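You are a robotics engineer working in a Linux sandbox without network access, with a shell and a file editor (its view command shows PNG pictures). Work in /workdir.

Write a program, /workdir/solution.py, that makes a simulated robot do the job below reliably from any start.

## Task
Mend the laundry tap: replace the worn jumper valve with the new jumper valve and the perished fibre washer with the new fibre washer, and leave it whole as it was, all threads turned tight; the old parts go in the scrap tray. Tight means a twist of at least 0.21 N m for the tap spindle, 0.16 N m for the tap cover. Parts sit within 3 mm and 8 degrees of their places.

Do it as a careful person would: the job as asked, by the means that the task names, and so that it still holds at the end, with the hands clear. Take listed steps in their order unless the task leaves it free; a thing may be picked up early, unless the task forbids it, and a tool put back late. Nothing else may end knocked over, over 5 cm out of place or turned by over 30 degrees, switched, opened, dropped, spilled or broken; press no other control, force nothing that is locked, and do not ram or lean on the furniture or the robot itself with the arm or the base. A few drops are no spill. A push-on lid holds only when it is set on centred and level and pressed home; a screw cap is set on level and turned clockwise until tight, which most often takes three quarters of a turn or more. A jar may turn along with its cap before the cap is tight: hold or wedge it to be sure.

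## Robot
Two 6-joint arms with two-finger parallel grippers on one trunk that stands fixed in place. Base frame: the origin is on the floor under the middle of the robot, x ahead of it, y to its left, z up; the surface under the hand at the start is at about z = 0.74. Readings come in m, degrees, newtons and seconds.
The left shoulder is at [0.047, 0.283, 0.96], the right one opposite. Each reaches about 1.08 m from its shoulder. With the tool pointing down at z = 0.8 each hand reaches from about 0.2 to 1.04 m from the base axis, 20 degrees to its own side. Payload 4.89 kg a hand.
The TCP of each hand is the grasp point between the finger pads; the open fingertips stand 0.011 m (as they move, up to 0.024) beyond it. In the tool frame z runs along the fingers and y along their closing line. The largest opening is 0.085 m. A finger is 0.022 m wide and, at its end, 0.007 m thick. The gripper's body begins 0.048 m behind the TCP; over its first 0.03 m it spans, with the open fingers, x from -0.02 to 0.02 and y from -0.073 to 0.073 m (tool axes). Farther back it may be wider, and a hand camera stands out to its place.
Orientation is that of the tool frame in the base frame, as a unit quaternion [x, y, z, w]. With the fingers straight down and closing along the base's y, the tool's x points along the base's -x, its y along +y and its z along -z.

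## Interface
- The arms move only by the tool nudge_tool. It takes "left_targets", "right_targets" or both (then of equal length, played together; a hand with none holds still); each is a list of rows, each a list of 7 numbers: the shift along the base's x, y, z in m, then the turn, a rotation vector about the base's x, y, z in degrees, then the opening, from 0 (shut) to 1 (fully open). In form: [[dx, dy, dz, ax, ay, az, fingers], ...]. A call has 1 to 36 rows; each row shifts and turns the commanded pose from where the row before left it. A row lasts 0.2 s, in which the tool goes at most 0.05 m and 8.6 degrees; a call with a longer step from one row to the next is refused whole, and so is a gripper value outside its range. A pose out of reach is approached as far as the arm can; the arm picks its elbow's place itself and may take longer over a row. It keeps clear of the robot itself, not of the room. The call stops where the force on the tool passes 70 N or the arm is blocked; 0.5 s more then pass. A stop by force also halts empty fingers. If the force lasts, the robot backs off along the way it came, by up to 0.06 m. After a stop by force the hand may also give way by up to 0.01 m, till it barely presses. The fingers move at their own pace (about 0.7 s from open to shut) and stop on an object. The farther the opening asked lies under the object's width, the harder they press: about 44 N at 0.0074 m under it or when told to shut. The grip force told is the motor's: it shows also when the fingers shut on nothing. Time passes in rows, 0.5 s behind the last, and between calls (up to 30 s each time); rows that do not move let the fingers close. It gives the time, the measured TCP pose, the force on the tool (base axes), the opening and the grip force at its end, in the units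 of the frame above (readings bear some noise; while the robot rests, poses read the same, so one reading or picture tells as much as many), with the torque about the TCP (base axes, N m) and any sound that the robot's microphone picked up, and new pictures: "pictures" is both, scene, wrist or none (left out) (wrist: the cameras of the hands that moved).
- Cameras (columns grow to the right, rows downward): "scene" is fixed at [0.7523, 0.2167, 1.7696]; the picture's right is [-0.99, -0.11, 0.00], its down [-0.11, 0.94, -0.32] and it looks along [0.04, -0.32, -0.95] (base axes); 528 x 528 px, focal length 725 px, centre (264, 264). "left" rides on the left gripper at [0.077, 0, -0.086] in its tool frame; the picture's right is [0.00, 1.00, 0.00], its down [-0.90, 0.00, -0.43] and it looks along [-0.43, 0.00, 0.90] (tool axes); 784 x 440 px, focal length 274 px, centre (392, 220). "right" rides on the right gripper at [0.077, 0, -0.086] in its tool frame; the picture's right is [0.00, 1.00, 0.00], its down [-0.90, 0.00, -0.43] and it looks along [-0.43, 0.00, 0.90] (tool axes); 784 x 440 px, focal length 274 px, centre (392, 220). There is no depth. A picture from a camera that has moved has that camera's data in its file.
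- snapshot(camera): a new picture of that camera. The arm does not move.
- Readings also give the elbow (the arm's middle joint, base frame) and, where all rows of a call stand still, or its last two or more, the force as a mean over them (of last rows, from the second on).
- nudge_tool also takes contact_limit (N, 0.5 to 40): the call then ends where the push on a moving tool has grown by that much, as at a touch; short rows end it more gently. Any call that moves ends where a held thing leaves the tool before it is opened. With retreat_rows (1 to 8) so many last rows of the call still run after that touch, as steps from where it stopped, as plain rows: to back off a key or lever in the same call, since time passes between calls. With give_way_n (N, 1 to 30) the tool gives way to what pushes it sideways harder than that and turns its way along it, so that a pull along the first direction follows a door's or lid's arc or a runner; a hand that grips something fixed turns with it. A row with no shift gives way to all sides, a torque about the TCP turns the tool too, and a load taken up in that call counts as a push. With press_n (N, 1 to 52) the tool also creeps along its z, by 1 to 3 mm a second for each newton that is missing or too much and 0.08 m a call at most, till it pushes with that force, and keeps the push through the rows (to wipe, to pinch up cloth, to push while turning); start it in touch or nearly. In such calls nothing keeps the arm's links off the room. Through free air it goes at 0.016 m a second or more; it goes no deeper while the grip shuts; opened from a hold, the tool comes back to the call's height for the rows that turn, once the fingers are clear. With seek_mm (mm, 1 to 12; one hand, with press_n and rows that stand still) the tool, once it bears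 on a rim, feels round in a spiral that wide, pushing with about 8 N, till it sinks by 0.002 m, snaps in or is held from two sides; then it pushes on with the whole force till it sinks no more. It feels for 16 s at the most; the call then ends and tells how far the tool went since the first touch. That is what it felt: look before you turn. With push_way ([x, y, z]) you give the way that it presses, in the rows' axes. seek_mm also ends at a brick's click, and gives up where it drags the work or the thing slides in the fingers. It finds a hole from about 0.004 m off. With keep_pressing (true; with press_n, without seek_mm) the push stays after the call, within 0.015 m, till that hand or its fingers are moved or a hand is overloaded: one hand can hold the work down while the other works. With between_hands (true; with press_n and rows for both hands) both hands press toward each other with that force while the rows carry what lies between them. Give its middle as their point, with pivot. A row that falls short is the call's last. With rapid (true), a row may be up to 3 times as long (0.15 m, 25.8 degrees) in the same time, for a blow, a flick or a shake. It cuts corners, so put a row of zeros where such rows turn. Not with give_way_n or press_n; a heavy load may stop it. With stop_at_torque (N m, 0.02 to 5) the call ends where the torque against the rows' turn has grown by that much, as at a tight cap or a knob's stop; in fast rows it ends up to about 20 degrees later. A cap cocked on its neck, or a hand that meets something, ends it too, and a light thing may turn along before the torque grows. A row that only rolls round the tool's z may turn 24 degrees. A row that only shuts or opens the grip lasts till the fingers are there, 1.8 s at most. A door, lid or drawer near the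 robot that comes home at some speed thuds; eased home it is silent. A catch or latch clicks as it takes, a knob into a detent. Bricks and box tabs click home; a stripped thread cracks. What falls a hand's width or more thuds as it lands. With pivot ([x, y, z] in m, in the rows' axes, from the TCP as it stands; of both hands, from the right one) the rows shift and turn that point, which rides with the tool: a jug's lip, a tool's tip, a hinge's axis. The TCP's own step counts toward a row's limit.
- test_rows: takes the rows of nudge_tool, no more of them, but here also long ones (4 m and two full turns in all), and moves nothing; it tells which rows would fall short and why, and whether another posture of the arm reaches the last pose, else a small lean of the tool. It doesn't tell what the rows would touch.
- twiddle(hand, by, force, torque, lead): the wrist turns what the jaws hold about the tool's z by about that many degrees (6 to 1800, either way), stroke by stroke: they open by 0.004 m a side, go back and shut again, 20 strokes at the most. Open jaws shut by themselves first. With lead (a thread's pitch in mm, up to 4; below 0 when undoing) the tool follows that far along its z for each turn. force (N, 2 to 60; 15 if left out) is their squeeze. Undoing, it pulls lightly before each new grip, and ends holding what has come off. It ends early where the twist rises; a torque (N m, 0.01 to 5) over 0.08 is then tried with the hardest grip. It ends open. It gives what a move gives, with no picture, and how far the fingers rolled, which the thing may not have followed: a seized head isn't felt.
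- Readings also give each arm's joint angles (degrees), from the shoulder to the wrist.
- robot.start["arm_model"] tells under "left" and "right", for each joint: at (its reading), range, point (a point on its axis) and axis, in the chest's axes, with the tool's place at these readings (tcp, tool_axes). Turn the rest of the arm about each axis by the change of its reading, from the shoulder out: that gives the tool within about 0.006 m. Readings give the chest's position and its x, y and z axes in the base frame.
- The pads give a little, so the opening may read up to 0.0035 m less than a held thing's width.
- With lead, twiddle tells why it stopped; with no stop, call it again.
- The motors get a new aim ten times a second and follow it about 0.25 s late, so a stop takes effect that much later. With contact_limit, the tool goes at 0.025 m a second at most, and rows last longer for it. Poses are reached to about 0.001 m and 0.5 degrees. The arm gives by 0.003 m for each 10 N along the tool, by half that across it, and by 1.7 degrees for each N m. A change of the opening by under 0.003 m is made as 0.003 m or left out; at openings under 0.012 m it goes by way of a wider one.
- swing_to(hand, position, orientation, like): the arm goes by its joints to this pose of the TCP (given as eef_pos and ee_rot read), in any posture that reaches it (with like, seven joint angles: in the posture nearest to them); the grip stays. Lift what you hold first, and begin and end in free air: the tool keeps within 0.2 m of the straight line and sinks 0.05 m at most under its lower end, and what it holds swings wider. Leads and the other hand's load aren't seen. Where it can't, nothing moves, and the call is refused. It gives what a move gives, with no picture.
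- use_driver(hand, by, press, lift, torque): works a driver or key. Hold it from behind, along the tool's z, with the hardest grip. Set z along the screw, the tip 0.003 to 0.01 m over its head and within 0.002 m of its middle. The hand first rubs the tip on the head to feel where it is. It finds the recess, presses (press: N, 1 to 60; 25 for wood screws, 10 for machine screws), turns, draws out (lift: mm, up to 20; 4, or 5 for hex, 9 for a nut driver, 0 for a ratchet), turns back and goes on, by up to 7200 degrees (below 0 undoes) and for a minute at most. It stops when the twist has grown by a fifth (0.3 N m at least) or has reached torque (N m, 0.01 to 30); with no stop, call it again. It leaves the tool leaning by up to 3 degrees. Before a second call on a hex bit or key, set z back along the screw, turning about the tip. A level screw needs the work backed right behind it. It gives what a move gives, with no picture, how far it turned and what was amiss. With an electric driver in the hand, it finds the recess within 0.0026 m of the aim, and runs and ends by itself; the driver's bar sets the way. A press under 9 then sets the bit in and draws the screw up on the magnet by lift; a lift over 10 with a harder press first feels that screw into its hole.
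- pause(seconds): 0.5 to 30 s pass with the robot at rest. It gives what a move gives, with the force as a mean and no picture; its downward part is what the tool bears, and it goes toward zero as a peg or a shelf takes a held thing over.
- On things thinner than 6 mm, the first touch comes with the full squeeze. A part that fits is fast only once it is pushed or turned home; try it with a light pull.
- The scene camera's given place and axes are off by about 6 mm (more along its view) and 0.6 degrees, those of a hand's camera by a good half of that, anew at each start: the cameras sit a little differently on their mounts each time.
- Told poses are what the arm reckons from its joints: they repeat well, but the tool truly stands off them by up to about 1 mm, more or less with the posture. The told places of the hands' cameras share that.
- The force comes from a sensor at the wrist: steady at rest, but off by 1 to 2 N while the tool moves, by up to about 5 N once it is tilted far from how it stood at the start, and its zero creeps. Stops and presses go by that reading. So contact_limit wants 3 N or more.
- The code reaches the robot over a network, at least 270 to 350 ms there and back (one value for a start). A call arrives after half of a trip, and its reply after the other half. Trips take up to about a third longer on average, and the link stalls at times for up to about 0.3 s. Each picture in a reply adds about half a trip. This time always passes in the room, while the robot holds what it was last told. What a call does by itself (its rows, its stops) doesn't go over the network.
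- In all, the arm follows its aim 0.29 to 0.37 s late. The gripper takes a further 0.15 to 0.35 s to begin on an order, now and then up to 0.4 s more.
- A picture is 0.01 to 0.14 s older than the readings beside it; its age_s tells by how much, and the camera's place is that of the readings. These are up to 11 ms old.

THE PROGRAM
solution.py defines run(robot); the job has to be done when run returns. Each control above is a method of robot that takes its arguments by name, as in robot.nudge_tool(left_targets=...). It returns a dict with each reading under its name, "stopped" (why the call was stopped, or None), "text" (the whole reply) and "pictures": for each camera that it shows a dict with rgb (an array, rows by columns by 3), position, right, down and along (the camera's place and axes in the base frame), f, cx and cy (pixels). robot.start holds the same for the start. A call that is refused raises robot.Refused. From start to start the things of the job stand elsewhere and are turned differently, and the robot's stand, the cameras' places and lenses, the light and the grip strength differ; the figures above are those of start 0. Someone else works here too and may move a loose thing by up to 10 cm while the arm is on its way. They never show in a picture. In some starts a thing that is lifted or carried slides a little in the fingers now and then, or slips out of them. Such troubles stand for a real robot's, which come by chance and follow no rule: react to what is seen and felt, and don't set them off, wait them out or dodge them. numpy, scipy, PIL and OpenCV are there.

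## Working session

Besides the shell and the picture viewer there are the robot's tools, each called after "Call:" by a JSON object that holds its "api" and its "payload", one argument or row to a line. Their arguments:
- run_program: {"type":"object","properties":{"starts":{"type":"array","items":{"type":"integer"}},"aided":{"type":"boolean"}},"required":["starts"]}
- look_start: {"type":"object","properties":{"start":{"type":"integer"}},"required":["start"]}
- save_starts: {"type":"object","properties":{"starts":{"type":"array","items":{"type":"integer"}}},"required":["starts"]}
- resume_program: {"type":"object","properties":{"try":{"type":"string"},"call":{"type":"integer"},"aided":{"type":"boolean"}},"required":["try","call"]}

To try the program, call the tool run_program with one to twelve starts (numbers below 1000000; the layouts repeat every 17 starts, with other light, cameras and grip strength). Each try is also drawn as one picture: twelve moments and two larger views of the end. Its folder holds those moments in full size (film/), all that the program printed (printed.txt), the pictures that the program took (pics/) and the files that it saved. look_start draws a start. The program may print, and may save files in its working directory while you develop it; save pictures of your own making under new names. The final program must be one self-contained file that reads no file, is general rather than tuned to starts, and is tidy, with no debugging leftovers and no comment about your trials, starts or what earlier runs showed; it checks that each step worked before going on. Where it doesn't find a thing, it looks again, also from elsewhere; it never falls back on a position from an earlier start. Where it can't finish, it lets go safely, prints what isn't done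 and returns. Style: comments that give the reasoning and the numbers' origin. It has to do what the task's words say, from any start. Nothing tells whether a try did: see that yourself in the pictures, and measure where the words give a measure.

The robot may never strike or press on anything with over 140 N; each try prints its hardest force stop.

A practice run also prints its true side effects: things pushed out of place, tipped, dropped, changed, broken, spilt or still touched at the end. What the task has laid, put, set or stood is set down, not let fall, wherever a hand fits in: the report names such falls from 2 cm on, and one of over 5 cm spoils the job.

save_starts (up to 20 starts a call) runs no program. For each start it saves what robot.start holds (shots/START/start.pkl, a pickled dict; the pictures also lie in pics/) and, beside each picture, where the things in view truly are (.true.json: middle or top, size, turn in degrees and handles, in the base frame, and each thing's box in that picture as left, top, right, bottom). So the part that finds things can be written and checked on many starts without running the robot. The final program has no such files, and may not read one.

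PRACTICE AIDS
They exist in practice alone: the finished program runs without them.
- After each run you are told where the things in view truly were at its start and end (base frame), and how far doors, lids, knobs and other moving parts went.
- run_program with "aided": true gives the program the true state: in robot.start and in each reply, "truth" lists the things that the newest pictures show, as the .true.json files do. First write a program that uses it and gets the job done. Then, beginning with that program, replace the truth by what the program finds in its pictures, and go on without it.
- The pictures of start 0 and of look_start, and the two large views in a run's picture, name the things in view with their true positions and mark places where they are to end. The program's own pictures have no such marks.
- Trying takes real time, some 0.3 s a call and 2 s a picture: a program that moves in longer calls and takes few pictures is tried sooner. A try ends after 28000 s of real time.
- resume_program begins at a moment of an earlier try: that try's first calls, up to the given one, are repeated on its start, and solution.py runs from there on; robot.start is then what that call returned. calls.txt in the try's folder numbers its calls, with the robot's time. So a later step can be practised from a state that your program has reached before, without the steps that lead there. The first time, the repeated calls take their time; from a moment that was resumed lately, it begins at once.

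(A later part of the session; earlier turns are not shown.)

```bash
cd /workdir; cat src/e_bench.py; cat dev/t_plan.py dev/v3.py dev/hook.py dev/sub.py
```

```text
# ---------------------------------------------------------------- looking at the bench

BODY_BLOCKS = np.array([[(x, y, z) for z in heights for x, y in ((x0, -half), (x1, -half), (x1, half), (x0, half))]
                        for x0, x1, half, heights in ((-20, 20, 30, (-48, -78)),        # palm
                                                      (-55, 98, 38, (-76, -115)),       # camera and its bracket
                                                      (-42, 42, 42, (-115, -145)))]) * MM
LINK_RADIUS = 65 * MM


def hand_points(opening):
    """Points all over fingers, palm and camera, in tool axes."""
    sections = np.concatenate([finger_blocks(opening), BODY_BLOCKS]).reshape(-1, 2, 4, 3)
    rings = np.linspace(sections, np.roll(sections, 1, 2), 3, endpoint=False)
    return np.linspace(rings[:, :, 0], rings[:, :, 1], 6).reshape(-1, 3)


class Bench:
    """What is known of the things on the bench, and the looks that keep it true."""

    def __init__(self, robot, hand):
        self.robot, self.hand, self.arm = robot, hand, Arm(robot.start, hand.side)
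        told = Picture(robot.start["pictures"][hand.side]).told
        self.mount = Pose(p=told.inverse()(hand.pose.p) * -1)
        self.board_colour = BOARD_COLOUR
        self.z = 0.74 - TABLE     # the board's top: from the told height of the table, until it is felt
        self.tap = self.tray = self.leaflet = self.ground = None
        self.places = {}                # part: where it was last seen or put
        self.unsure = set()             # parts that may since have come to rest any way up
        self.surveys = 0

    @property
    def high(self):
        """A height for the TCP at which the hand and what it holds pass over the whole tap."""
        return self.z + TAP_TOP + 55 * MM

    def seat(self, part):
        return self.tap.shifted(part.seat * UP)

    def on_tap(self, pose):
        return apart(pose.p, self.tap.p) < 30 * MM and pose.p[2] > self.z + 50 * MM

    def bodies(self, but=None):
        things = [(TAP_SHAPE, self.tap), (TRAY_SHAPE, self.tray), (LEAFLET_SHAPE, self.leaflet),
                  *((part.shape, pose) for part, pose in self.places.items() if part is not but)]
        return [(shape, pose) for shape, pose in things if pose is not None]

    def obstacles(self, but=None):
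        return self.bodies(but) + ([(self.ground, Pose())] if self.ground else [])

    def arm_gap(self, tool):
        """How far the arm's links stay from everything with the tool at that pose; below zero if it is out of reach."""
        links = self.arm.links(tool) if abs(yaw_and_lean(tool.R)[0]) < YAW_LIMIT + 3 else None
        return -1 if links is None else min(gap(links, self.obstacles()), links[:, 2].min() - self.z) - LINK_RADIUS

    def travel(self, goal):
        """Up, across and down, so that nothing is in the way."""
        here, z = self.hand.pose, max(self.high, goal.p[2])
        self.hand.move(Pose(here.R, at_height(here.p, max(z, here.p[2]))), Pose(goal.R, at_height(goal.p, z)), goal)

    def picture(self):
        data = self.robot.snapshot(camera=self.hand.side)["pictures"][self.hand.side]
        return Picture(data, self.mount, self.hand.pose, self.hand["opening"], self.board_colour)

    def pictures_from(self, views):
        """A picture from each view, or from as near to it as the arm reaches."""
        pictures = []
        for view in views:
            nearer = unit(at_height(self.arm.points[0] - view.p, 0))
            view = next((v for v in (view.shifted(nearer * k * 0.02) for k in range(15))
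                         if self.arm.links(v) is not None), None)
            if view and pictures:
                self.hand.move(view)
            elif view:
                self.travel(view)
            if view:
                pictures.append(self.picture())
        return pictures

    def look_at(self, point):
        """Three slanting pictures from all round a point, from as low as the hand can turn freely."""
        self.hand.width = WIDEST
        for z in (*np.arange(max(point[2] + 0.06, self.z + 0.11), self.high, 0.03), self.high):
            views = [Pose(R, at_height(point, z) + 0.02 * R[:, 0]) for R in map(attitude, np.arange(-120, 121, 30))]
            swept = np.concatenate([view(hand_points(WIDEST)) for view in views])
            if gap(swept, self.obstacles()) > 35 * MM and self.arm_gap(views[4]) > 25 * MM:
                break
        return self.pictures_from(views[::4] if self.hand.yaw < 0 else views[::-4])

    def spot_tap(self, pictures, middle, reach):
        """The tap by its green plate, or None. The spout tells its two ends apart."""
        inside = np.concatenate([rectangle(135, 95, 18), rectangle(110, 75, 18)])
        pose, contrast = place_by_colour(pictures, "green", inside, rectangle(180, 140, 9), at_height(middle, self.z),
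                                         reach, np.arange(-90, 90, 10))
        if contrast < 0.35:
            return None
        poses = [refine(pictures, TAP_SHAPE, Pose(turn(half * UP) @ pose.R, pose.p), shift=(6, 6, 0), rotation=(0, 0, 6),
                        blurs=(4, 3, 3, 2, 2, 1.4, 1)) for half in (0, 180)]
        return max(poses, key=lambda pose: match(pictures, TAP_SHAPE, pose).score)

    def move_tap(self, pose):
        """Notes a new place of the tap; the parts on it have gone along."""
        for part, place in self.places.items():
            if self.on_tap(place):
                self.places[part] = pose @ self.tap.inverse() @ place
        self.tap = pose

    def survey(self):
        """Pictures of the whole board, each time from other places; they renew tray, leaflet and ground."""
        self.hand.width = WIDEST
        side = (0, 1, -1)[self.surveys % 3]
        self.surveys += 1
        stops = [(-32, -2, 0), (-22, -9, 0), (-14, 4, 0), (-4, -9, 0), (-3, 5, 0), (2, -3, 0), (-2, -3, 100), (-20, -3, 100)]
        return self.pictures_from([Pose(attitude(yaw + 45 * side), at_height(self.tap.p + [x / 100, y / 100 + 0.03 * side, 0],
                                                                              self.high + 0.01)) for x, y, yaw in stops])

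    def take_stock(self, pictures):
        """Finds tray, leaflet and bare board in the pictures of a survey."""
        middle = self.tap.p - [0.1, 0.05, 0]
        tray, contrast = place_by_colour(pictures, "yellow", np.concatenate([rectangle(84, 114, 20), rectangle(50, 70, 5)]),
                                         rectangle(104, 134, 14), middle, (0.32, 0.24), np.arange(-90, 90, 10))
        self.tray = refine(pictures, TRAY_SHAPE, tray, shift=(4, 4, 0), rotation=(0, 0, 4)) if contrast > 0.6 else None
        sheet = LEAFLET_SHAPE.lathes[0].place
        inside = sheet(np.array([(x, 2, z) for x in range(-200, 201, 100) for z in (6, 12, 60, 140)]) * MM)
        outside = np.concatenate([np.array([(x, y, 0) for x in range(-200, 201, 100) for y in (8, 18)]) * MM,
                                  sheet(np.array([(x, 2, z) for x in (-222, 222) for z in (10, 40, 80, 140)]) * MM)])
        leaflet, contrast = place_by_colour(pictures, "paper", inside, outside, self.tap.p + [0, -0.25, TABLE],
                                            (0.25, 0.2), np.arange(-32, 33, 4))
        self.leaflet = leaflet if contrast > 0.45 else self.leaflet
        self.ground = Ground(pictures, self.tap, self.bodies())

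    def look_round(self):
        """A new survey, after something wasn't where it had been."""
        pictures = self.survey()
        if match(pictures, TAP_SHAPE, self.tap, self.bodies()[1:]).edges < 0.3:
            self.move_tap(self.spot_tap(pictures, self.tap.p, (0.15, 0.15)) or self.tap)
        self.take_stock(pictures)
        return pictures

    def first_look(self):
        """Finds the tap, measures the hand camera's mount on it, feels its height and takes stock."""
        hand, ahead = self.hand, np.array([0.7, -0.1, self.z])
        scene = Picture(self.robot.snapshot(camera="scene")["pictures"]["scene"])
        self.tap = self.spot_tap([scene], ahead, (0.35, 0.4)) or Pose(p=ahead)
        # The hand starts over the leaflet's top, and comes down only once it is above the board.
        above = max(hand.pose.p[2], self.z + 0.32)
        hand.move(Pose(attitude(0), at_height(hand.pose.p, above)), Pose(attitude(0), at_height(self.tap.p - 0.32 * X, above)))
        for _ in range(3):
            survey = self.survey()
            tap = self.spot_tap(survey, self.tap.p, (0.2, 0.2))
            if tap is None:
                continue
            stops = [(0, 0, 40, 0), (-50, 30, 50, -75), (0, 0, 40, -150), (-20, -50, 100, -150), (-50, 0, 100, 0),
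                     (-50, -40, 40, 75), (0, 30, 60, 150)]
            close = self.pictures_from([Pose(attitude(yaw), tap.p + TAP_TOP * UP + np.array(shift) * MM) for *shift, yaw in stops])
            mount, self.tap, fit = calibrated(close, self.mount, tap)
            if fit.edges > 0.3:
                break
        else:
            raise Stuck("the tap wasn't found")
        self.z = self.feel_button() - TAP_TOP
        self.mount, self.tap, _ = calibrated(close, mount, Pose(self.tap.R, at_height(self.tap.p, self.z)))
        ring = self.tap(np.concatenate([rectangle(190, 150, 0), rectangle(220, 170, 0)]))
        self.board_colour = np.median(np.concatenate([p.read(p.tone, p.project(ring))[p.shows(ring)] for p in close]), 0)
        for picture in survey:
            picture.recolour(self.board_colour)
            picture.remount(self.mount)
        self.places = {part: self.seat(part) for part in (BUTTON, HANDLE, COVER, SPINDLE, OLD_VALVE, OLD_WASHER)}
        self.take_stock(survey)
        for part in (NEW_WASHER, NEW_VALVE):
            self.places.update((part, pose) for pose in itertools.islice(self.candidates(part, survey), 1))
            self.unsure.add(part)

    def feel_button(self):
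        """The height of the button's top, by a touch with the shut fingertips."""
        self.hand.width = 0
        self.travel(Pose(attitude(0), self.tap.p + (TAP_TOP + tip_reach(0) + 15 * MM) * UP))
        if not self.hand.feel(-25 * MM * UP):
            raise Setback("no button was felt on the tap")
        return self.hand.pose.p[2] - tip_reach(0) + 0.3 * MM        # the pads give that much at a touch

    def floor_at(self, point):
        """The height of what lies under that point: the tray's floor, the tap's plate or the board."""
        for shape, under, top in ((TRAY_SHAPE, self.tray, TRAY_FLOOR), (TAP_SHAPE, self.tap, PLATE)):
            if under and gap(at_height(point, under.p[2] + top / 2)[None], [(shape, under)]) < 0:
                return under.p[2] + top
        return self.z

    def rests(self, part, pose):
        """The heights at which the part can stand upright there."""
        if self.on_tap(pose):
            return self.z + part.seat + np.array([0, PITCH * THREAD_TURNS * bool(part.tight)])
        floor = self.floor_at(pose.p)
        return floor + np.array([TABLE, 0, PEG] if floor == self.z else [0])

    def settled(self, pictures, part, pose):
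        """The pose made upright and set on what it stands on, unless it is seen to lean on something."""
        shape, others = part.shape, self.bodies(part)
        if pose.tilt > 90 and not part.lying:
            pose = pose @ Pose(turn(180 * X), 2 * shape.middle[2] * UP)
        if pose.tilt > 25:
            return pose
        yaw = Pose(swing(pose.axis, UP) @ pose.R).yaw if part.repeat else 0
        rotation = (0, 0, 6 if part.repeat else 0)
        upright = refine(pictures, shape, Pose(turn(yaw * UP), pose(shape.middle) - shape.middle), others, rotation=rotation)
        z = min(self.rests(part, upright), key=lambda z: abs(z - upright.p[2]))
        if abs(z - upright.p[2]) < (2 if self.on_tap(upright) else 5) * MM:
            upright = refine(pictures, shape, Pose(upright.R, at_height(upright.p, z)), others, (2, 2, 0), rotation, blurs=(1.4, 1, 0.7))
        # On a small part a tilt of 10 degrees is only a pixel or two, so it takes a reason to believe in one.
        may_lean = part in self.unsure and gap(pose(shape.points), self.obstacles(part)) < 3 * MM
        free, held = (match(pictures, shape, p, others, part.colour).score for p in (pose, upright))
        return pose if may_lean and held < free - 0.2 * abs(free) else upright

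    def seen_in(self, pictures, part, pose, least=0.33):
        """True if the pictures show the part at that pose, and it has something to rest on there.

        Of a right pose's outline 0.35 to 0.9 lies on edges, of a wrong one's under 0.3.
        """
        points = pose(part.shape.points)
        rests = points[:, 2].min() < self.z + PEG + 5 * MM or gap(points, self.obstacles(part)) < 5 * MM
        fit = match(pictures, part.shape, pose, self.bodies(part), part.colour)
        return rests and fit.outline > 60 and fit.edges > least and fit.colour > 0.3

    def candidates(self, part, pictures):
        """The poses, likeliest first, at which a survey's pictures may show the part."""
        others = self.bodies(part)
        points = grid(self.tap.p + [-0.12, -0.03, 0.075], (0.36, 0.25, 0.085), 4 * MM)
        from_tap = TAP_SHAPE.distance(self.tap.inverse()(points))
        in_the_open = (points[..., 2] < self.z + 45 * MM) & (self.ground.distance(points) > 0)
        on_the_tap = (from_tap < 70 * MM) & (np.linalg.norm((points - self.tap.p)[..., :2], axis=-1) < 0.08)
        on_the_tap[on_the_tap] = np.min([s.distance(p.inverse()(points[on_the_tap])) for s, p in others], 0) > 3 * MM
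        # Tray, leaflet and tap have the parts' colours too, so each is searched by itself.
        groups = [colour_spots([p.without(others) for p in pictures], part, points, in_the_open)[:4],
                  colour_spots(pictures, part, points, on_the_tap)[:3],
                  self.tray(grid(14 * MM * UP, (0.02, 0.04, 0), 0.02).reshape(-1, 3)[[0, 2, 4, 6, 8, 10, 12, 14]]) if self.tray else []]
        for spots in groups:
            found = []
            for spot in spots:
                # The three pictures that have the spot nearest do.
                views = sorted((p for p in pictures if p.shows(spot)), key=lambda p: np.linalg.norm(p.camera.p - spot))[:3]
                pose = recognise(views, part, spot, others, self.z + TABLE) if len(views) > 1 else None
                if pose and self.seen_in(views, part, pose, 0.28):
                    found.append((match(views, part.shape, pose, others).edges, pose))
            yield from (pose for _, pose in sorted(found, key=lambda entry: -entry[0])[:2])

    def follow_tap(self, pictures):
        """Checks the tap's place in close pictures of it; False if it has gone from there."""
        others = self.bodies()[1:]
        tap = refine(pictures, TAP_SHAPE, self.tap, others, (3, 3, 0), (0, 0, 3))
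        if match(pictures, TAP_SHAPE, tap, others).edges < 0.3:
            return False
        # The first measure, from seven pictures, is the better one unless the tap has really moved.
        if apart(tap.p, self.tap.p) > 1.2 * MM or abs(wrapped(tap.yaw - self.tap.yaw)) > 2:
            self.move_tap(tap)
        return True

    def look_closely(self, part, expected):
        """Looks for the part where it should be; notes its pose and gives True if it is there or close by."""
        near = expected(part.shape.middle)
        self.places[part] = expected
        pictures = self.look_at(near)
        if self.on_tap(expected) and not self.follow_tap(pictures):
            return False
        others = self.bodies(part)
        pose = refine(pictures, part.shape, self.places[part], others)
        if not self.seen_in(pictures, part, pose):
            self.unsure.add(part)
        if part in self.unsure:
            pose = recognise(pictures, part, near, others, self.z + TABLE, pose)
            if not self.seen_in(pictures, part, pose):
                return False
        self.places[part] = self.settled(pictures, part, pose)
        self.unsure.discard(part)
        return True

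    def find(self, part):
        """The part's pose from a close look: where it should be, or else wherever a survey shows it."""
        if part in self.places and self.look_closely(part, self.places[part]):
            return self.places[part]
        for _ in range(3):
            tap = self.tap
            pictures = self.look_round()
            last = self.places.pop(part, None)
            went_along = [last] if last and self.on_tap(last) and tap is not self.tap else []
            for pose in itertools.chain(went_along, self.candidates(part, pictures)):
                self.unsure.add(part)
                if self.look_closely(part, pose):
                    return self.places[part]
        raise Stuck(f"the {part.name} wasn't found")

    def find_tray(self):
        for _ in range(4):
            if self.tray:
                pictures = self.look_at(self.tray.p)
                others = [body for body in self.bodies() if body[0] is not TRAY_SHAPE]
                poses = [refine(pictures, TRAY_SHAPE, Pose(self.tray.R, at_height(self.tray.p, z)), others, (4, 4, 0), (0, 0, 4))
                         for z in (self.z, self.z + TABLE)]
                self.tray = max(poses, key=lambda pose: match(pictures, TRAY_SHAPE, pose, others).score)
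                if match(pictures, TRAY_SHAPE, self.tray, others).edges > 0.35:
                    return self.tray
            self.look_round()
        raise Stuck("the scrap tray wasn't found")
exec(open('/workdir/dev/v3.py').read())
def sim(b,part,pose,verbose=False):
    pl=Planner(b); log=[]
    for k in range(5):
        b.places[part]=pose
        if pose.tilt<1 and pl.square_grip(part,pose,0): return k,log
        t=time.time()
        try: g,place=pl.transfer(part,pose,0,(0,12,part.lying or 0),pl.board_spots(part,pose.tilt<1))
        except Setback: log.append('NOWAY %.0fs'%(time.time()-t)); return -1,log
        new=place@g.held
        log.append('grip lean %.0f pitch %d -> %s lean %.0f tilt %.0f (%.0fs)'%(angle(g.tool.axis,-UP),g.pitch,np.round((new.p-b.tap.p)[:2]/MM),angle(place.axis,-UP),new.tilt,time.time()-t))
        if new.tilt>45: pl.tried.append(place)
        pose=new if new.tilt>20 else Pose(turn(new.yaw*UP),at_height(new.p,b.z))
    return -2,log
def lying(b,part,xy,bearing,tilt,roll=0):
    R=turn(bearing*UP)@turn(tilt*Y)@turn(roll*UP); pts=part.shape.points@R.T
    p=b.tap.p+np.append(xy,0)-at_height(R@part.shape.middle,0); fl=b.z+(TABLE if xy[1]<-0.17 else 0)
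    return Pose(R,at_height(p,fl-pts[:,2].min()))
import sys,time,os; sys.path.insert(0,'/workdir/dev')
from ds import *
for f in ('a_geometry','b_things','c_vision','c2_search','d_robot','e_bench','f_plan'): exec(compile(open(f'/workdir/src/{f}.py').read(),f,'exec'))
PARTS={p.name:p for p in (BUTTON,HANDLE,COVER,SPINDLE,OLD_VALVE,NEW_VALVE,OLD_WASHER,NEW_WASHER)}
class Run:
    def __init__(s,d):
        s.d=d=glob.glob('/workdir/runs/'+d)[0]; s.R=rec(d)
        fs=sorted(f for f in glob.glob(d+'/pics/*.png') if not os.path.basename(f).startswith('000_'))
        assert len(fs)==len(s.R),(len(fs),len(s.R))
        for r,f in zip(s.R,fs): r['file']=f
        last=s.R[-1]; s.mount=Pose(*last['mount']); s.bc=last['bc']
    def pic(s,r):
        if isinstance(r,int): r=s.R[r]
        p=dict(r['pic'],rgb=np.array(Image.open(r['file']).convert('RGB')))
        if r['cam']=='scene': return Picture(p)
        return Picture(p,s.mount,Pose(Rotation.from_quat(r['R']).as_matrix(),np.array(r['p'])),r['w'],s.bc)
    def groups(s):
        G=[]
        for i,r in enumerate(s.R):
            if G and G[-1][0]==r['tag'] and G[-1][1]==r['part'] and (len(G[-1][3])<3 or 'survey' in r['tag'] or r['tag']=='first_look'): G[-1][3].append(i)
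            else: G.append((r['tag'],r['part'],r['t'],[i]))
        return G
    def at(s,t):
        "the group of pictures that ends last before time t"
        return [g for g in s.groups() if s.R[g[3][-1]]['t']<=t+0.05][-1][3]
    def pics(s,idx): return [s.pic(i) for i in idx]
    def truth(s,idx):
        t={}
        for i in idx: t.update(T(s.R[i]))
        return t
    def bench(s,i):
        r=s.R[i]; b=Bench.__new__(Bench); b.mount=s.mount; b.board_colour=s.bc
        r2=next(q for q in s.R[i:] if q['places'])
        b.tap=Pose(*r2['tap']); b.z=b.tap.p[2]; b.tray=r2['tray'] and Pose(*r2['tray']); b.leaflet=None; b.ground=None
        b.places={PARTS[k]:Pose(*v) for k,v in r2['places'].items()}; b.unsure=set(); return b
def overlay(p,shape,pose,others=(),half=None,out=300,raw=False):
    c=pose(shape.middle); u,v=p.project(c); half=half or int(shape.radius*1.25*p.f/p.camera.inverse()(c)[2])+6; sc=out/2/half
    M=np.array([[sc,0,-(u-half)*sc],[0,sc,-(v-half)*sc]]); im=cv2.warpAffine(p.rgb,M,(out,out),flags=cv2.INTER_CUBIC)
    if raw: return im
    pts,n,l=outline_points(p,shape,pose,others)
    if len(pts):
        px=p.project(pose(pts)); o,s=edges_near(p,px,n,0.8)
        for q,k in zip(px*sc+M[:,2],s): cv2.circle(im,(int(q[0]*8),int(q[1]*8)),8,(0,255,0) if k>0.35 else (255,0,255),-1,cv2.LINE_AA,3)
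    return im
def label(im,t): cv2.putText(im,t,(2,11),0,0.38,(255,255,255),1,cv2.LINE_AA); return im
np.set_printoptions(precision=2,suppress=True,linewidth=200)
import json
def full_bench(r,i):
    "bench as at record i, with ground/leaflet from the first survey and the arm"
    b=r.bench(i); G=r.groups(); sv=r.pics(G[1][3]); keep=b.places; tray=b.tray
    b.places={p:q for p,q in keep.items() if b.on_tap(q)}; b.take_stock(sv); b.places=keep; b.tray=tray or b.tray
    st=int(r.d.split('start')[-1]); f=[x for x in glob.glob('/workdir/shots/*/start.pkl') if int(x.split('/')[-2])%17==st%17]
    b.arm=Arm(pickle.load(open(f[0],'rb')),'right'); return b,sv


# ======================= DEV HOOKS (not in the final program)
import os as _os, sys as _sys, pickle as _pickle, time as _time, traceback as _tb
_START=int(_os.getcwd().split('start')[-1].split('_')[0]) if 'start' in _os.getcwd() else -1
_REC=[]; _TRUTH={}; _J=None
def _t(): return _J.hand.reply['time_s']
def _f(v,n=1): return '['+' '.join('%.*f'%(n,x) for x in np.ravel(v))+']'
def _log(*a): print('%6.1f'%_t(),*a)
def _wrap(cls,name,after=None,before=None):
    old=getattr(cls,name) if cls else globals()[name]
    def new(*a,**k):
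        if before: before(*a,**k)
        t0=_time.process_time(); r=old(*a,**k)
        if after: after(r,_time.process_time()-t0,*a,**k)
        return r
    if cls: setattr(cls,name,new)
    else: globals()[name]=new
class _Robot:
    def __init__(s,r): s._r=r
    def __getattr__(s,k): return getattr(s._r,k)
    def snapshot(s,camera):
        r=s._r.snapshot(camera=camera); h=_J.hand
        for t in r.get('truth',[]): _TRUTH[t['name']]=t
        st=[f.name for f in _tb.extract_stack()]; tag='/'.join(n for n in st if n in('first_look','survey','look_closely','find_tray','take','fit','set_down'))
        pic=dict(r['pictures'][camera]); pic['rgb']=None
        _REC.append(dict(tag=tag,pic=pic,truth=r.get('truth',[]),p=h.pose.p,R=h['ee_rot'],w=h['opening'],t=_t(),cam=camera,part=_PART[0],
            mount=tuple(_J.bench.mount),bc=_J.bench.board_colour,tap=_J.bench.tap and tuple(_J.bench.tap),tray=_J.bench.tray and tuple(_J.bench.tray),
            places={p.name:tuple(q) for p,q in _J.bench.places.items()}))
        return r
_PART=[None]
def _err(part,pose):
    t=_TRUTH.get(part.name)
    s='at %s tilt %.0f yaw %.0f'%(_f((pose.p-_J.bench.tap.p)/MM),pose.tilt,pose.yaw)
    return s+(' ERR %s true tilt %d'%(_f((pose(part.shape.middle)-t['centre'])/MM),t['tilt']) if t else '')
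def _hand(): h=_J.hand; return '%s yaw %.0f F %s Tz %.2f w %.1f'%(_f((h.pose.p-_J.bench.tap.p)/MM),h.yaw,_f(h['force']),h['wrist_torque'][2],h['opening']/MM)
_wrap(Job,'achieve',before=lambda s,part,done,step:(_log('=====',step.__name__,part.name),_PART.__setitem__(0,part.name)))
_wrap(Bench,'seen_in',lambda r,dt,s,P,part,pose,*a:pose is not None and _log('   seen?',r,part.name,_f(match(P,part.shape,pose,s.bodies(part),part.colour),2),_err(part,pose)))
_wrap(Bench,'find',lambda r,dt,s,part:_log('found',part.name,_err(part,r),'cpu %.1f'%dt))
_wrap(Bench,'find_tray',lambda r,dt,s:_log('tray',_f((r.p-s.tap.p)/MM),'%.0f'%r.yaw,_TRUTH.get('scrap tray') and _f((r.p-_TRUTH['scrap tray']['centre'])/MM)))
_wrap(Bench,'spot_tap',lambda r,dt,s,*a:_log('spot_tap',r and (_f(r.p,4),round(r.yaw,1)),'cpu %.1f'%dt))
_wrap(Bench,'take_stock',lambda r,dt,s,*a:_log('stock tray',s.tray and (_f(s.tray.p,3),round(s.tray.yaw)),'leaflet',s.leaflet and (_f(s.leaflet.p,3),round(s.leaflet.yaw)),'cpu %.1f'%dt))
_wrap(Bench,'feel_button',lambda r,dt,s:_log('button top %.4f'%r))
_wrap(Bench,'move_tap',before=lambda s,p:_log('TAP MOVED',_f((p.p-s.tap.p)/MM),'%.1f'%(p.yaw-s.tap.yaw)))
def _ft(s,P):
    o=s.bodies()[1:]; t=refine(P,TAP_SHAPE,s.tap,o,(3,3,0),(0,0,3)); _log('   follow',_f((t.p-s.tap.p)[:2]/MM),'%.1f'%(t.yaw-s.tap.yaw),'%.2f'%match(P,TAP_SHAPE,t,o).edges)
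_wrap(Bench,'follow_tap',before=_ft)
_wrap(None,'calibrated',lambda r,dt,*a:_log('calibrated',_f(r[0].p/MM),_f(r[1].p,4),'%.1f'%r[1].yaw,'%.2f'%r[2].edges))
def _st(r,dt,picture,shape,pose,tolerance,others=(),colour=None):
    sc=shift_scores(picture, shape, pose, 24, others, colour); sh=np.arange(-24, 25, 2) * picture.camera.inverse()(pose(shape.middle))[2] / picture.f
    _log('   still',r,colour,'tol %.0f near %.0f best %.0f'%(tolerance/MM,sc[np.hypot(sh[:, None], sh) <= tolerance].max(),sc.max()))
_wrap(None,'is_still_at',_st)
def _g(g): y,l=yaw_and_lean(g.R); return '%s yaw %.0f lean %s'%(_f((g.p-_J.bench.tap.p)/MM),y,_f(l[:2],0))
_wrap(Planner,'transfer',lambda r,dt,s,*a:_log('plan grip',_g(r[0].tool),'pitch',r[0].pitch,'open %.0f'%(r[0].opening/MM),'place',_g(r[1]),'cpu %.1f'%dt))
_wrap(Job,'close_on',lambda r,dt,s,*a:_log('   closed',_hand()))
_wrap(Job,'stroke',lambda r,dt,s,*a,**k:_log('   stroke',r,_hand()))
_wrap(Job,'screw_tight',lambda r,dt,s,*a:_log('tight',_hand()))
_wrap(Job,'pull_off',lambda r,dt,s,*a:_log('pulled',_hand()))
_wrap(Hand,'feel',lambda r,dt,s,*a,**k:_log('   feel',r,_hand()))
def _sent(r,dt,s,rows,**k):
    ex=[l for l in s.reply['text'].split('\n') if l and not l.startswith(('left','right','chest','time','stopped','pictures'))]
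    if 'press_n' in k or ex: _log('   sent',k,(s.reply['stopped'] or '')[31:80],_hand() if _J.bench.tap else '',ex)
_wrap(Hand,'send',_sent)
_wrap(Job,'recover',before=lambda s:_log('recover',s.bench.tap and _hand()))
def run(robot):
    global _J
    so=_sys.stdout; _sys.stdout=open('log.txt','w',buffering=1)
    try:
        r=_Robot(robot); _J=Job(r)
        if _os.path.exists('/workdir/dev/extra.py'): exec(open('/workdir/dev/extra.py').read(),globals())
        _J.run(); _log('cpu total %.0f'%_time.process_time())
    except Exception: print('CRASH',_tb.format_exc())
    finally:
        _pickle.dump(_REC,open('rec.pkl','wb')); _sys.stdout.close(); _sys.stdout=so
        L=open('log.txt').read().split('\n'); print('\n'.join(l[:150] for l in L if l.startswith(('Setback','Stopped','The tap','CRASH')))[-600:])
def sub(f,a,b):
    f='/workdir/src/'+f+'.py'; s=open(f).read(); assert s.count(a)==1,(f,a,s.count(a)); open(f,'w').write(s.replace(a,b))
def between(f,a,b,new):
    f='/workdir/src/'+f+'.py'; s=open(f).read(); assert s.count(a)==1,(f,a,s.count(a)); i=s.index(a); j=s.index(b,i+1) if b else len(s); open(f,'w').write(s[:i]+new+s[j:])
```

```bash
cd /workdir; cat src/c_vision.py src/c2_search.py
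```

```text
# ---------------------------------------------------------------- pictures

def tip_reach(opening):
    """How far the fingertips stand beyond the TCP (felt on the board at these openings)."""
    return float(np.interp(opening / MM, [0, 18, 29, 38, 52, 58, 70, 85],
                           [24.3, 24, 23.5, 22.5, 20.5, 19, 16, 11])) * MM


def finger_blocks(opening):
    """Pad, finger and links of both fingers, each as the 8 corners of a block in tool axes."""
    half, tip = opening / 2 / MM, tip_reach(opening) / MM
    # Two cross-sections each, as (half width in x, inner y, outer y, z), from side views of a gripper.
    blocks = [((11, half, half + 7.5, tip), (11, half, half + 7.5, tip - 38)),
              ((8, half + 7, half + 12, tip - 6), (8, half + 7, half + 15, tip - 38)),
              ((13, half, half + 16, tip - 38), (14, half, half + 30, tip - 54)),
              ((20, half, half + 30, tip - 54), (20, 5, 66 + half / 5, -80))]
    return np.array([[(sx * x, side * y, z) for x, inner, outer, z in block
                      for sx, y in ((-1, inner), (1, inner), (1, outer), (-1, outer))]
                     for block in blocks for side in (-1, 1)]) * MM


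class Picture:
    """A camera picture with its pose, its edges and the part that the fingers leave free."""

    def __init__(self, data, mount=Pose(), tool=None, opening=0.0, board_colour=BOARD_COLOUR):
        self.rgb = data["rgb"]
        self.size = np.array(self.rgb.shape[1::-1])
        self.f, self.centre = data["f"], np.array([data["cx"], data["cy"]]) - 0.5
        # A hand camera is placed from the TCP: its own told place strays 1 to 2 mm from that reading.
        self.told = Pose(np.column_stack([data[k] for k in ("right", "down", "along")]),
                         np.array(data["position"]) if tool is None else tool.p)
        self.tool, self.opening = tool, opening
        self.remount(mount)
        smooth = cv2.GaussianBlur(self.rgb.astype(np.float32), (0, 0), 0.6)
        # Edges count relative to the brightness around them, so that shade doesn't weaken them.
        shade = cv2.GaussianBlur(smooth.mean(2), (0, 0), 3)[..., None] + 20
        self.slope = [cv2.Scharr(smooth, cv2.CV_32F, *d) / (32 * shade) for d in ((1, 0), (0, 1))]
        # For searching: each edge's direction as a complex number of twice its angle, spread a little.
        gx, gy = self.slope
        twice = np.dstack([(gx * gx - gy * gy).mean(2), 2 * (gx * gy).mean(2)])
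        twice /= (gx * gx + gy * gy).mean(2)[..., None] + 0.04 ** 2
        self.edges = cv2.GaussianBlur(twice, (0, 0), 1.0).view(np.complex64)[..., 0]
        self.tone = np.log(smooth + 6) @ np.float32([[1, -1, 1 / 3], [0, 2, 1 / 3], [-1, -1, 1 / 3]])
        self.recolour(board_colour)

    def recolour(self, board_colour):
        self.board_colour, self.colour_maps = board_colour, {}

    def remount(self, mount):
        self.camera = self.told @ mount
        self.free = np.ones(self.rgb.shape[:2], np.uint8)
        if self.tool is not None:
            for block in finger_blocks(self.opening):
                cv2.fillConvexPoly(self.free, cv2.convexHull(self.project(self.tool(block)).astype(np.int32)), 0)
            self.free[-45:] = 0         # the gripper's body
            self.free = cv2.erode(self.free, np.ones((5, 5), np.uint8))

    def without(self, bodies):
        """The same picture, with what these (shape, pose) bodies cover counted as unseen."""
        twin = copy.copy(self)
        twin.free = self.free.copy()
        for shape, pose in bodies:
            hull = cv2.convexHull(self.project(pose(shape.points)).astype(np.int32))
            cv2.polylines(cv2.fillConvexPoly(twin.free, hull, 0), [hull], True, 0, 7)
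        return twin

    def coloured(self, colour):
        """A map that is 1 where the picture has that colour and 0 elsewhere."""
        if colour not in self.colour_maps:
            low, high = np.array(COLOURS[colour]).T + self.board_colour
            self.colour_maps[colour] = cv2.inRange(self.tone, low, high).astype(np.float32) / 255
        return self.colour_maps[colour]

    def pixels(self, points):
        """Where points that are given in the camera's axes fall."""
        return self.centre + self.f * points[..., :2] / np.maximum(points[..., 2:], 0.02)

    def project(self, points):
        return self.pixels(self.camera.inverse()(points))

    def on_level(self, pixels, z):
        """The points at height z that these pixels show."""
        rays = np.insert((pixels - self.centre) / self.f, 2, 1, axis=-1) @ self.camera.R.T
        return self.camera.p + rays * (z - self.camera.p[2]) / rays[..., 2:]

    def read(self, image, pixels):
        """The values of a map of this picture at these pixels; zero beyond its border."""
        spots = np.asarray(pixels, np.float32)
        flat = spots.reshape(-1, 2)
        rows = np.resize(flat, (len(flat) // 1024 + 1, 1024, 2))
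        values = cv2.remap(image, rows, None, cv2.INTER_LINEAR)
        return values.reshape(-1, *image.shape[2:])[:len(flat)].reshape(spots.shape[:-1] + image.shape[2:])

    def shows(self, points):
        """Which points lie in the picture and not behind a finger."""
        pixels = self.project(points)
        seen = self.read(self.free, pixels) > 0
        if self.tool is not None:       # the camera looks in between the pads
            inside = abs(self.tool.inverse()(points) - [0, 0, 0.01]) < [0.04, self.opening / 2 - 0.5 * MM, 0.05]
            seen |= inside.all(-1)
        return seen & (abs(pixels - self.size / 2) < self.size / 2 - 6).all(-1)


SIGHT_STEPS = np.cumsum(np.linspace(0.8, 8, 40)) * MM      # fine near a point, for thin walls


def in_sight(picture, points, bodies):
    """Which points the camera sees, past these (shape, pose) bodies."""
    seen = picture.shows(points)
    rays = unit(picture.camera.p - points)
    for shape, pose in bodies:
        back = pose.inverse()
        start, way = back(points), rays @ pose.R
        nearest = np.linalg.norm(np.cross(start - shape.middle, way), axis=1)
        test = np.flatnonzero(seen & (nearest < shape.radius))
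        if len(test):
            steps = SIGHT_STEPS[SIGHT_STEPS < np.linalg.norm(start[test] - shape.middle, axis=1).max() + shape.radius]
            seen[test] = shape.distance(start[test, None] + steps[:, None] * way[test, None]).min(1) > -0.3 * MM
    return seen


def outline_points(picture, shape, pose, others=()):
    """The shape's edge points that show: (points, their normals in the picture, pixels each stands for)."""
    facing = np.einsum("ijk,ik->ij", shape.normals, pose.inverse()(picture.camera.p) - shape.points) > 0
    which = np.flatnonzero((facing[:, 0] != facing[:, 1]) | (shape.sharp & facing[:, 0]))
    which = which[in_sight(picture, pose(shape.points[which]), [(shape, pose), *others])]
    points, half = shape.points[which], shape.runs[which] / 2
    run = picture.project(pose(points + half)) - picture.project(pose(points - half))
    return points, unit(run)[:, ::-1] * [1, -1], np.linalg.norm(run, axis=1)


def edges_near(picture, pixels, normals, blur):
    """For each point the offset (pixels, along its normal) of a like edge, and how sure that is (0 to 1)."""
    steps = np.arange(-np.ceil(2 * blur) - 1, np.ceil(2 * blur) + 1.1, 0.5)
    gx, gy = (picture.read(s, pixels[:, None] + steps[:, None] * normals[:, None]) for s in picture.slope)
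    nx, ny = normals.T[:, :, None, None]
    across, along = ((gx * nx + gy * ny) ** 2).mean(2), ((gx * ny - gy * nx) ** 2).mean(2)
    size = np.sqrt(across)
    before, here, after = size[:, :-2], size[:, 1:-1], size[:, 2:]
    peak = (here > before) & (here >= after)
    offset = steps[1:-1] + 0.25 * (after - before) / np.maximum(2 * here - before - after, 1e-6)
    # Grain alone gives slopes of about 0.01; an edge over 30 degrees askew is another thing's.
    sure = np.maximum(across - 3 * along, 0) / (across + along + 0.03 ** 2)
    weight = np.where(peak, sure[:, 1:-1] * np.exp(-0.5 * (offset / blur) ** 2), 0)
    best = np.arange(len(pixels)), weight.argmax(1)
    return np.where(peak[best], offset[best], 0), weight[best]


def align(pictures, shape, placed, spread, others=(), blurs=(3, 2, 1.4, 1, 0.7), remounted=None):
    """Least squares on edges: the figures x for which the shape at placed(x) fits the pictures best.

    `spread` says how far each figure may be expected to stray from zero. With `remounted`,
    x also moves the camera on its mount.
    """
    x, spread = np.zeros(len(spread)), np.array(spread, float)
    for blur in blurs:
        found = []
        for picture in pictures:
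            if remounted:
                picture.remount(remounted(x))
            points, normals, lengths = outline_points(picture, shape, placed(x), others)
            if len(points):
                pixels = picture.project(placed(x)(points))
                offsets, sure = edges_near(picture, pixels, normals, blur)
                found.append((picture, points, normals, pixels + offsets[:, None] * normals, np.sqrt(sure * lengths)))

        def misfit(x):
            pose, rows = placed(x), [x / spread]
            for picture, points, normals, goals, weights in found:
                camera = picture.told @ remounted(x) if remounted else picture.camera
                rows.append(weights * ((picture.pixels((camera.inverse() @ pose)(points)) - goals) * normals).sum(1))
            return np.concatenate(rows)

        now = misfit(x)
        slopes = np.column_stack([(misfit(x + step) - now) * 1000 for step in np.diag(spread / 1000)])
        x = x - spread * np.linalg.lstsq(slopes, now, rcond=None)[0]
    return x


def slide(image, pixels, weights, reach):
    """Weighted sums of a map over these pixels, for all their even shifts within `reach` pixels."""
    height, width = image.shape
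    shifts = np.arange(-reach, reach + 1, 2)
    u, v = (np.clip(np.round(pixels[:, k, None]).astype(int) + shifts, 0, end - 1)
            for k, end in ((0, width), (1, height)))
    return np.tensordot(weights, image[v[:, :, None], u[:, None, :]], 1).real


def edge_scores(picture, shape, pose, reach, others=()):
    """How many pixels of the shape's edges meet like edges in the picture, for each shift of it."""
    points, normals, lengths = outline_points(picture, shape, pose, others)
    twice = (normals[:, 0] - 1j * normals[:, 1]) ** 2
    # A quarter is taken off, so that a pose doesn't win by showing more edges alone.
    return slide(picture.edges, picture.project(pose(points)), twice * lengths, reach) - 0.25 * lengths.sum()


# ---------------------------------------------------------------- finding things

COLOUR_WEIGHT = 0.1     # for a small part, surface then counts about half as much as outline


def grid(middle, reach, step):
    """Points in a box about `middle` that reaches that far to each side, as an array of x by y by z."""
    lines = [m + step * np.arange(-round(r / step), round(r / step) + 1) for m, r in zip(middle, reach)]
    return np.stack(np.meshgrid(*lines, indexing="ij"), -1).astype(np.float32)


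def votes(pictures, maps, points):
    """The mean of the maps at each point, over the pictures that show it, and how many those are."""
    total = count = 0
    for picture, image in zip(pictures, maps):
        seen = picture.read(np.dstack([image * picture.free, picture.free]), picture.project(points))
        total, count = total + seen[..., 0], count + seen[..., 1]
    return total / np.maximum(count, 0.5), count


def place_by_colour(pictures, colour, inside, outside, middle, reach, yaws):
    """Where a big upright thing stands: its `inside` points have the colour and its `outside` points don't.

    Gives the pose and the difference between the two shares, which is near 1 for a good match.
    """
    maps = [picture.coloured(colour) for picture in pictures]
    for step in (8 * MM, 2 * MM):
        places, found = grid(middle, (*reach, 0), step).reshape(-1, 3), []
        for yaw in yaws:
            shares = [votes(pictures, maps, places[:, None] + np.float32(points @ turn(yaw * UP).T))[0].mean(1)
                      for points in (inside, outside)]
            contrast = shares[0] - shares[1]
            found.append((contrast.max(), yaw, places[contrast.argmax()]))
        contrast, yaw, middle = max(found, key=lambda entry: entry[0])
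        reach, yaws = (10 * MM, 10 * MM), yaw + np.arange(-12, 13, 2)
    return Pose(turn(yaw * UP), np.array(middle, float)), contrast


def rectangle(length, width, height):
    """Points round a level rectangle with these measures in mm."""
    side = np.linspace(-1, 1, 4, endpoint=False)
    corners = np.concatenate([[(s, -1), (1, s), (-s, 1), (-1, -s)] for s in side])
    return np.column_stack([corners * [length / 2, width / 2], np.full(len(corners), height)]) * MM


def colour_spots(pictures, part, points, allowed):
    """Of a grid's allowed points those, best first, round which most pictures agree on the part's colour."""
    maps = [cv2.dilate(picture.coloured(part.colour), np.ones((3, 3))) for picture in pictures]
    share, count = votes(pictures, maps, points[allowed])
    solid = np.zeros(allowed.shape)
    solid[allowed] = np.clip(2 * share - 1, 0, 1) * np.clip(count - 1, 0, 2)
    size = part.shape.radius / np.linalg.norm(points[0, 0, 1] - points[0, 0, 0])
    dense = ndimage.gaussian_filter(solid, size / 2, mode="constant")
    peaks = (dense == ndimage.maximum_filter(dense, int(size) | 1)) & (dense > 0.01)
    return list(points[peaks][np.argsort(-dense[peaks])].astype(float))


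def showing_faces(picture, shape, pose, others):
    """The middles of the shape's faces that show, and the area of each in pixels."""
    middles, areas = pose(shape.faces[:, 0]), shape.faces[:, 1] @ pose.R.T
    to_camera = picture.camera.p - middles
    pixels = (areas * to_camera).sum(1) * picture.f ** 2 / np.linalg.norm(to_camera, axis=1) ** 3
    which = np.flatnonzero(pixels > 0)
    which = which[in_sight(picture, middles[which], [(shape, pose), *others])]
    return middles[which], pixels[which]


class Match(NamedTuple):
    outline: float          # pixels of outline in view
    edges: float            # the share of them that lie on an edge
    surface: float          # pixels of surface in view
    colour: float           # the share of them that have the colour

    @property
    def score(self):
        return self.outline * (self.edges - 0.25) + COLOUR_WEIGHT * self.surface * (self.colour - 0.5)


def match(pictures, shape, pose, others=(), colour=None):
    """How well the pictures bear a pose out."""
    outline, surface = np.zeros(2), np.zeros(2)
    for picture in pictures:
        points, normals, lengths = outline_points(picture, shape, pose, others)
        if len(points):
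            outline += lengths.sum(), lengths @ edges_near(picture, picture.project(pose(points)), normals, 0.8)[1]
        if colour:
            middles, areas = showing_faces(picture, shape, pose, others)
            surface += areas.sum(), areas @ picture.read(picture.coloured(colour), picture.project(middles))
    return Match(outline[0], outline[1] / max(outline[0], 1), surface[0], surface[1] / max(surface[0], 1))


def shift_scores(picture, shape, pose, reach, others, colour):
    """The score of a match, for each even shift of the shape within `reach` pixels."""
    scores = edge_scores(picture, shape, pose, reach, others)
    if colour:
        middles, areas = showing_faces(picture, shape, pose, others)
        coloured = slide(picture.coloured(colour), picture.project(middles), areas, reach)
        scores = scores + COLOUR_WEIGHT * (coloured - 0.5 * areas.sum())
    return scores


def is_still_at(picture, shape, pose, tolerance, others=(), colour=None):
    """False if the shape doesn't show within the tolerance of that pose, or shows far better beside it."""
    scores = shift_scores(picture, shape, pose, 24, others, colour)
    shifts = np.arange(-24, 25, 2) * picture.camera.inverse()(pose(shape.middle))[2] / picture.f
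    return scores[np.hypot(shifts[:, None], shifts) <= tolerance].max() > max(0.62 * scores.max(), 0)


def gap(points, bodies):
    """The least distance of the points from these (shape, pose) bodies, as far as it is under 0.1 m."""
    least = 0.1
    for shape, pose in bodies:
        local = pose.inverse()(points)
        near = local[np.linalg.norm(local - shape.middle, axis=-1) < shape.radius + least]
        least = min(least, shape.distance(near).min(initial=least))
    return least


def refine(pictures, shape, pose, others=(), shift=(3, 3, 3), rotation=(8, 8, 8), **options):
    """The pose nearby that fits best, if it may stray by so many mm and degrees along the base's axes."""
    middle = pose(shape.middle)

    def placed(x):
        R = turn(x[3:]) @ pose.R
        return Pose(R, middle + x[:3] * MM - R @ shape.middle)

    return placed(align(pictures, shape, placed, np.maximum([*shift, *rotation], 1e-3), others, **options))


def orientations(part, step=18):
    """Orientations that cover every way in which the part can look different."""
    tilts = np.arange(0, 181 if part.lying else 91, step)       # washer and handle look alike either way up
    rolls = np.arange(0, part.repeat, 20 if part.repeat == 60 else step) if part.repeat else [0]
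    return [turn(bearing * UP) @ turn(tilt * Y) @ turn(roll * UP) for tilt in tilts for roll in rolls
            for bearing in np.linspace(0, 360, max(round(360 * np.sin(np.radians(tilt)) / step), 1), endpoint=False)]


def guesses(pictures, part, near, reach, others, floor):
    """Poses of the part within `reach` of a point, best first: each orientation is slid over each picture."""
    shape = part.shape
    middles = grid(near, [reach] * 3, 1.5 * MM).reshape(-1, 3)
    views = []
    for picture in pictures:
        shifts = np.round((picture.project(middles) - picture.project(near)) / 2).astype(int)
        span = abs(shifts).max()
        views.append((picture, 2 * span, (shifts + span) @ [1, 2 * span + 1]))
    found = []
    for R in orientations(part):
        pose = Pose(R, near - R @ shape.middle)
        total = sum(shift_scores(picture, shape, pose, span, others, part.colour).ravel()[index]
                    for picture, span, index in views)
        total = np.where(middles[:, 2] - near[2] + pose(shape.points)[:, 2].min() > floor - 4 * MM, total, -np.inf)
        found.append((total.max(), pose.shifted(middles[total.argmax()] - near)))
    return [pose for _, pose in sorted(found, key=lambda entry: -entry[0])]


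def recognise(pictures, part, near, others, floor, *known):
    """The pose of the part near a point that the pictures bear out best, of those that don't sink into other things."""
    poses = (pose for pose in guesses(pictures, part, near, 15 * MM, others, floor)
             if gap(pose(part.shape.points), others) > -4 * MM)
    poses = [refine(pictures, part.shape, pose, others) for pose in itertools.islice(poses, 8)]
    return max([*known, *poses], key=lambda pose: match(pictures, part.shape, pose, others, part.colour).score, default=None)


def calibrated(pictures, mount, tap):
    """The hand camera's true mount and the tap's place, from pictures all round the whole tap.

    As the hand turns, an error of the mount turns with it and one of the tap's place doesn't.
    """
    head = Shape(*mounted(BUTTON, HANDLE))
    whole = Shape(*mounted(BUTTON, HANDLE, COVER), *TAP_SHAPE.lathes)
    middle, reach, seen = tap(head.middle), 30, []
    for picture in pictures:
        picture.remount(mount)
        scores = edge_scores(picture, head, tap, reach)
        seen.append(picture.project(middle) + 2 * np.array(np.unravel_index(scores.argmax(), scores.shape))[::-1] - reach)

    def mount_at(x):
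        return Pose(turn(x[:3]) @ mount.R, mount.p + x[3:6] * MM)

    def tap_at(x):
        return Pose(turn(x[8] * UP) @ tap.R, tap.p + np.append(x[6:8], 0) * MM)

    def misfit(x):
        return np.concatenate([x / [0.5, 0.5, 0.5, 5, 5, 5, 20, 20, 5]] + [
            picture.pixels((picture.told @ mount_at(x)).inverse()(tap_at(x)(head.middle))) - pixel
            for picture, pixel in zip(pictures, seen)])

    rough = least_squares(misfit, np.zeros(9), loss="soft_l1").x
    x = rough + align(pictures, whole, lambda x: tap_at(rough + x), [1, 1, 1, 5, 5, 5, 5, 5, 5],
                      blurs=(3, 2, 2, 1.4, 1.4, 1, 1, 0.7, 0.7), remounted=lambda x: mount_at(rough + x))
    return mount_at(x), tap_at(x), match(pictures, whole, tap_at(x))


class Ground:
    """The bench from above: where the board is bare, and where something bulky stands that isn't of the job."""
    STEP = 3 * MM

    def __init__(self, pictures, tap, known):
        self.points = grid(tap.p - [0.14, 0.03, 0], (0.36, 0.27, 0), self.STEP)[:, :, 0]
        self.middle, self.radius = self.points.mean((0, 1)), 0.5
        self.top = tap.p[2] + 45 * MM       # heights can't be seen this way; this is a low basket's
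        bare, seen = votes(pictures, [picture.coloured("board") for picture in pictures], self.points)
        edgy = votes(pictures, [abs(picture.edges) for picture in pictures], self.points)[0]
        # The table has nearly the board's colour, so the board is the smooth stretch round the tap.
        stretches = ndimage.label((bare > 0.6) & (edgy < 0.2) & (seen > 1.5))[0]
        around = np.bincount(stretches[self.cells(tap(rectangle(200, 160, 0)))], minlength=2)
        self.room = ndimage.distance_transform_edt(np.pad(stretches == 1 + around[1:].argmax(), 1))[1:-1, 1:-1] * self.STEP
        covered = (bare < 0.15) & (seen > 0.5)
        for shape, pose in known:
            covered &= shape.distance(pose.inverse()(self.points)) > 15 * MM
        # Only what is over 6 cm across counts: the parts themselves are smaller.
        self.clear = ndimage.distance_transform_edt(~ndimage.binary_opening(covered, np.ones((21, 21)))) * self.STEP

    def cells(self, points):
        index = np.round((points - self.points[0, 0])[..., :2] / self.STEP).astype(int)
        return tuple(np.moveaxis(np.clip(index, 0, np.array(self.points.shape[:2]) - 1), -1, 0))

    def distance(self, points):
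        return np.hypot(self.clear[self.cells(points)], np.maximum(points[..., 2] - self.top, 0))
```

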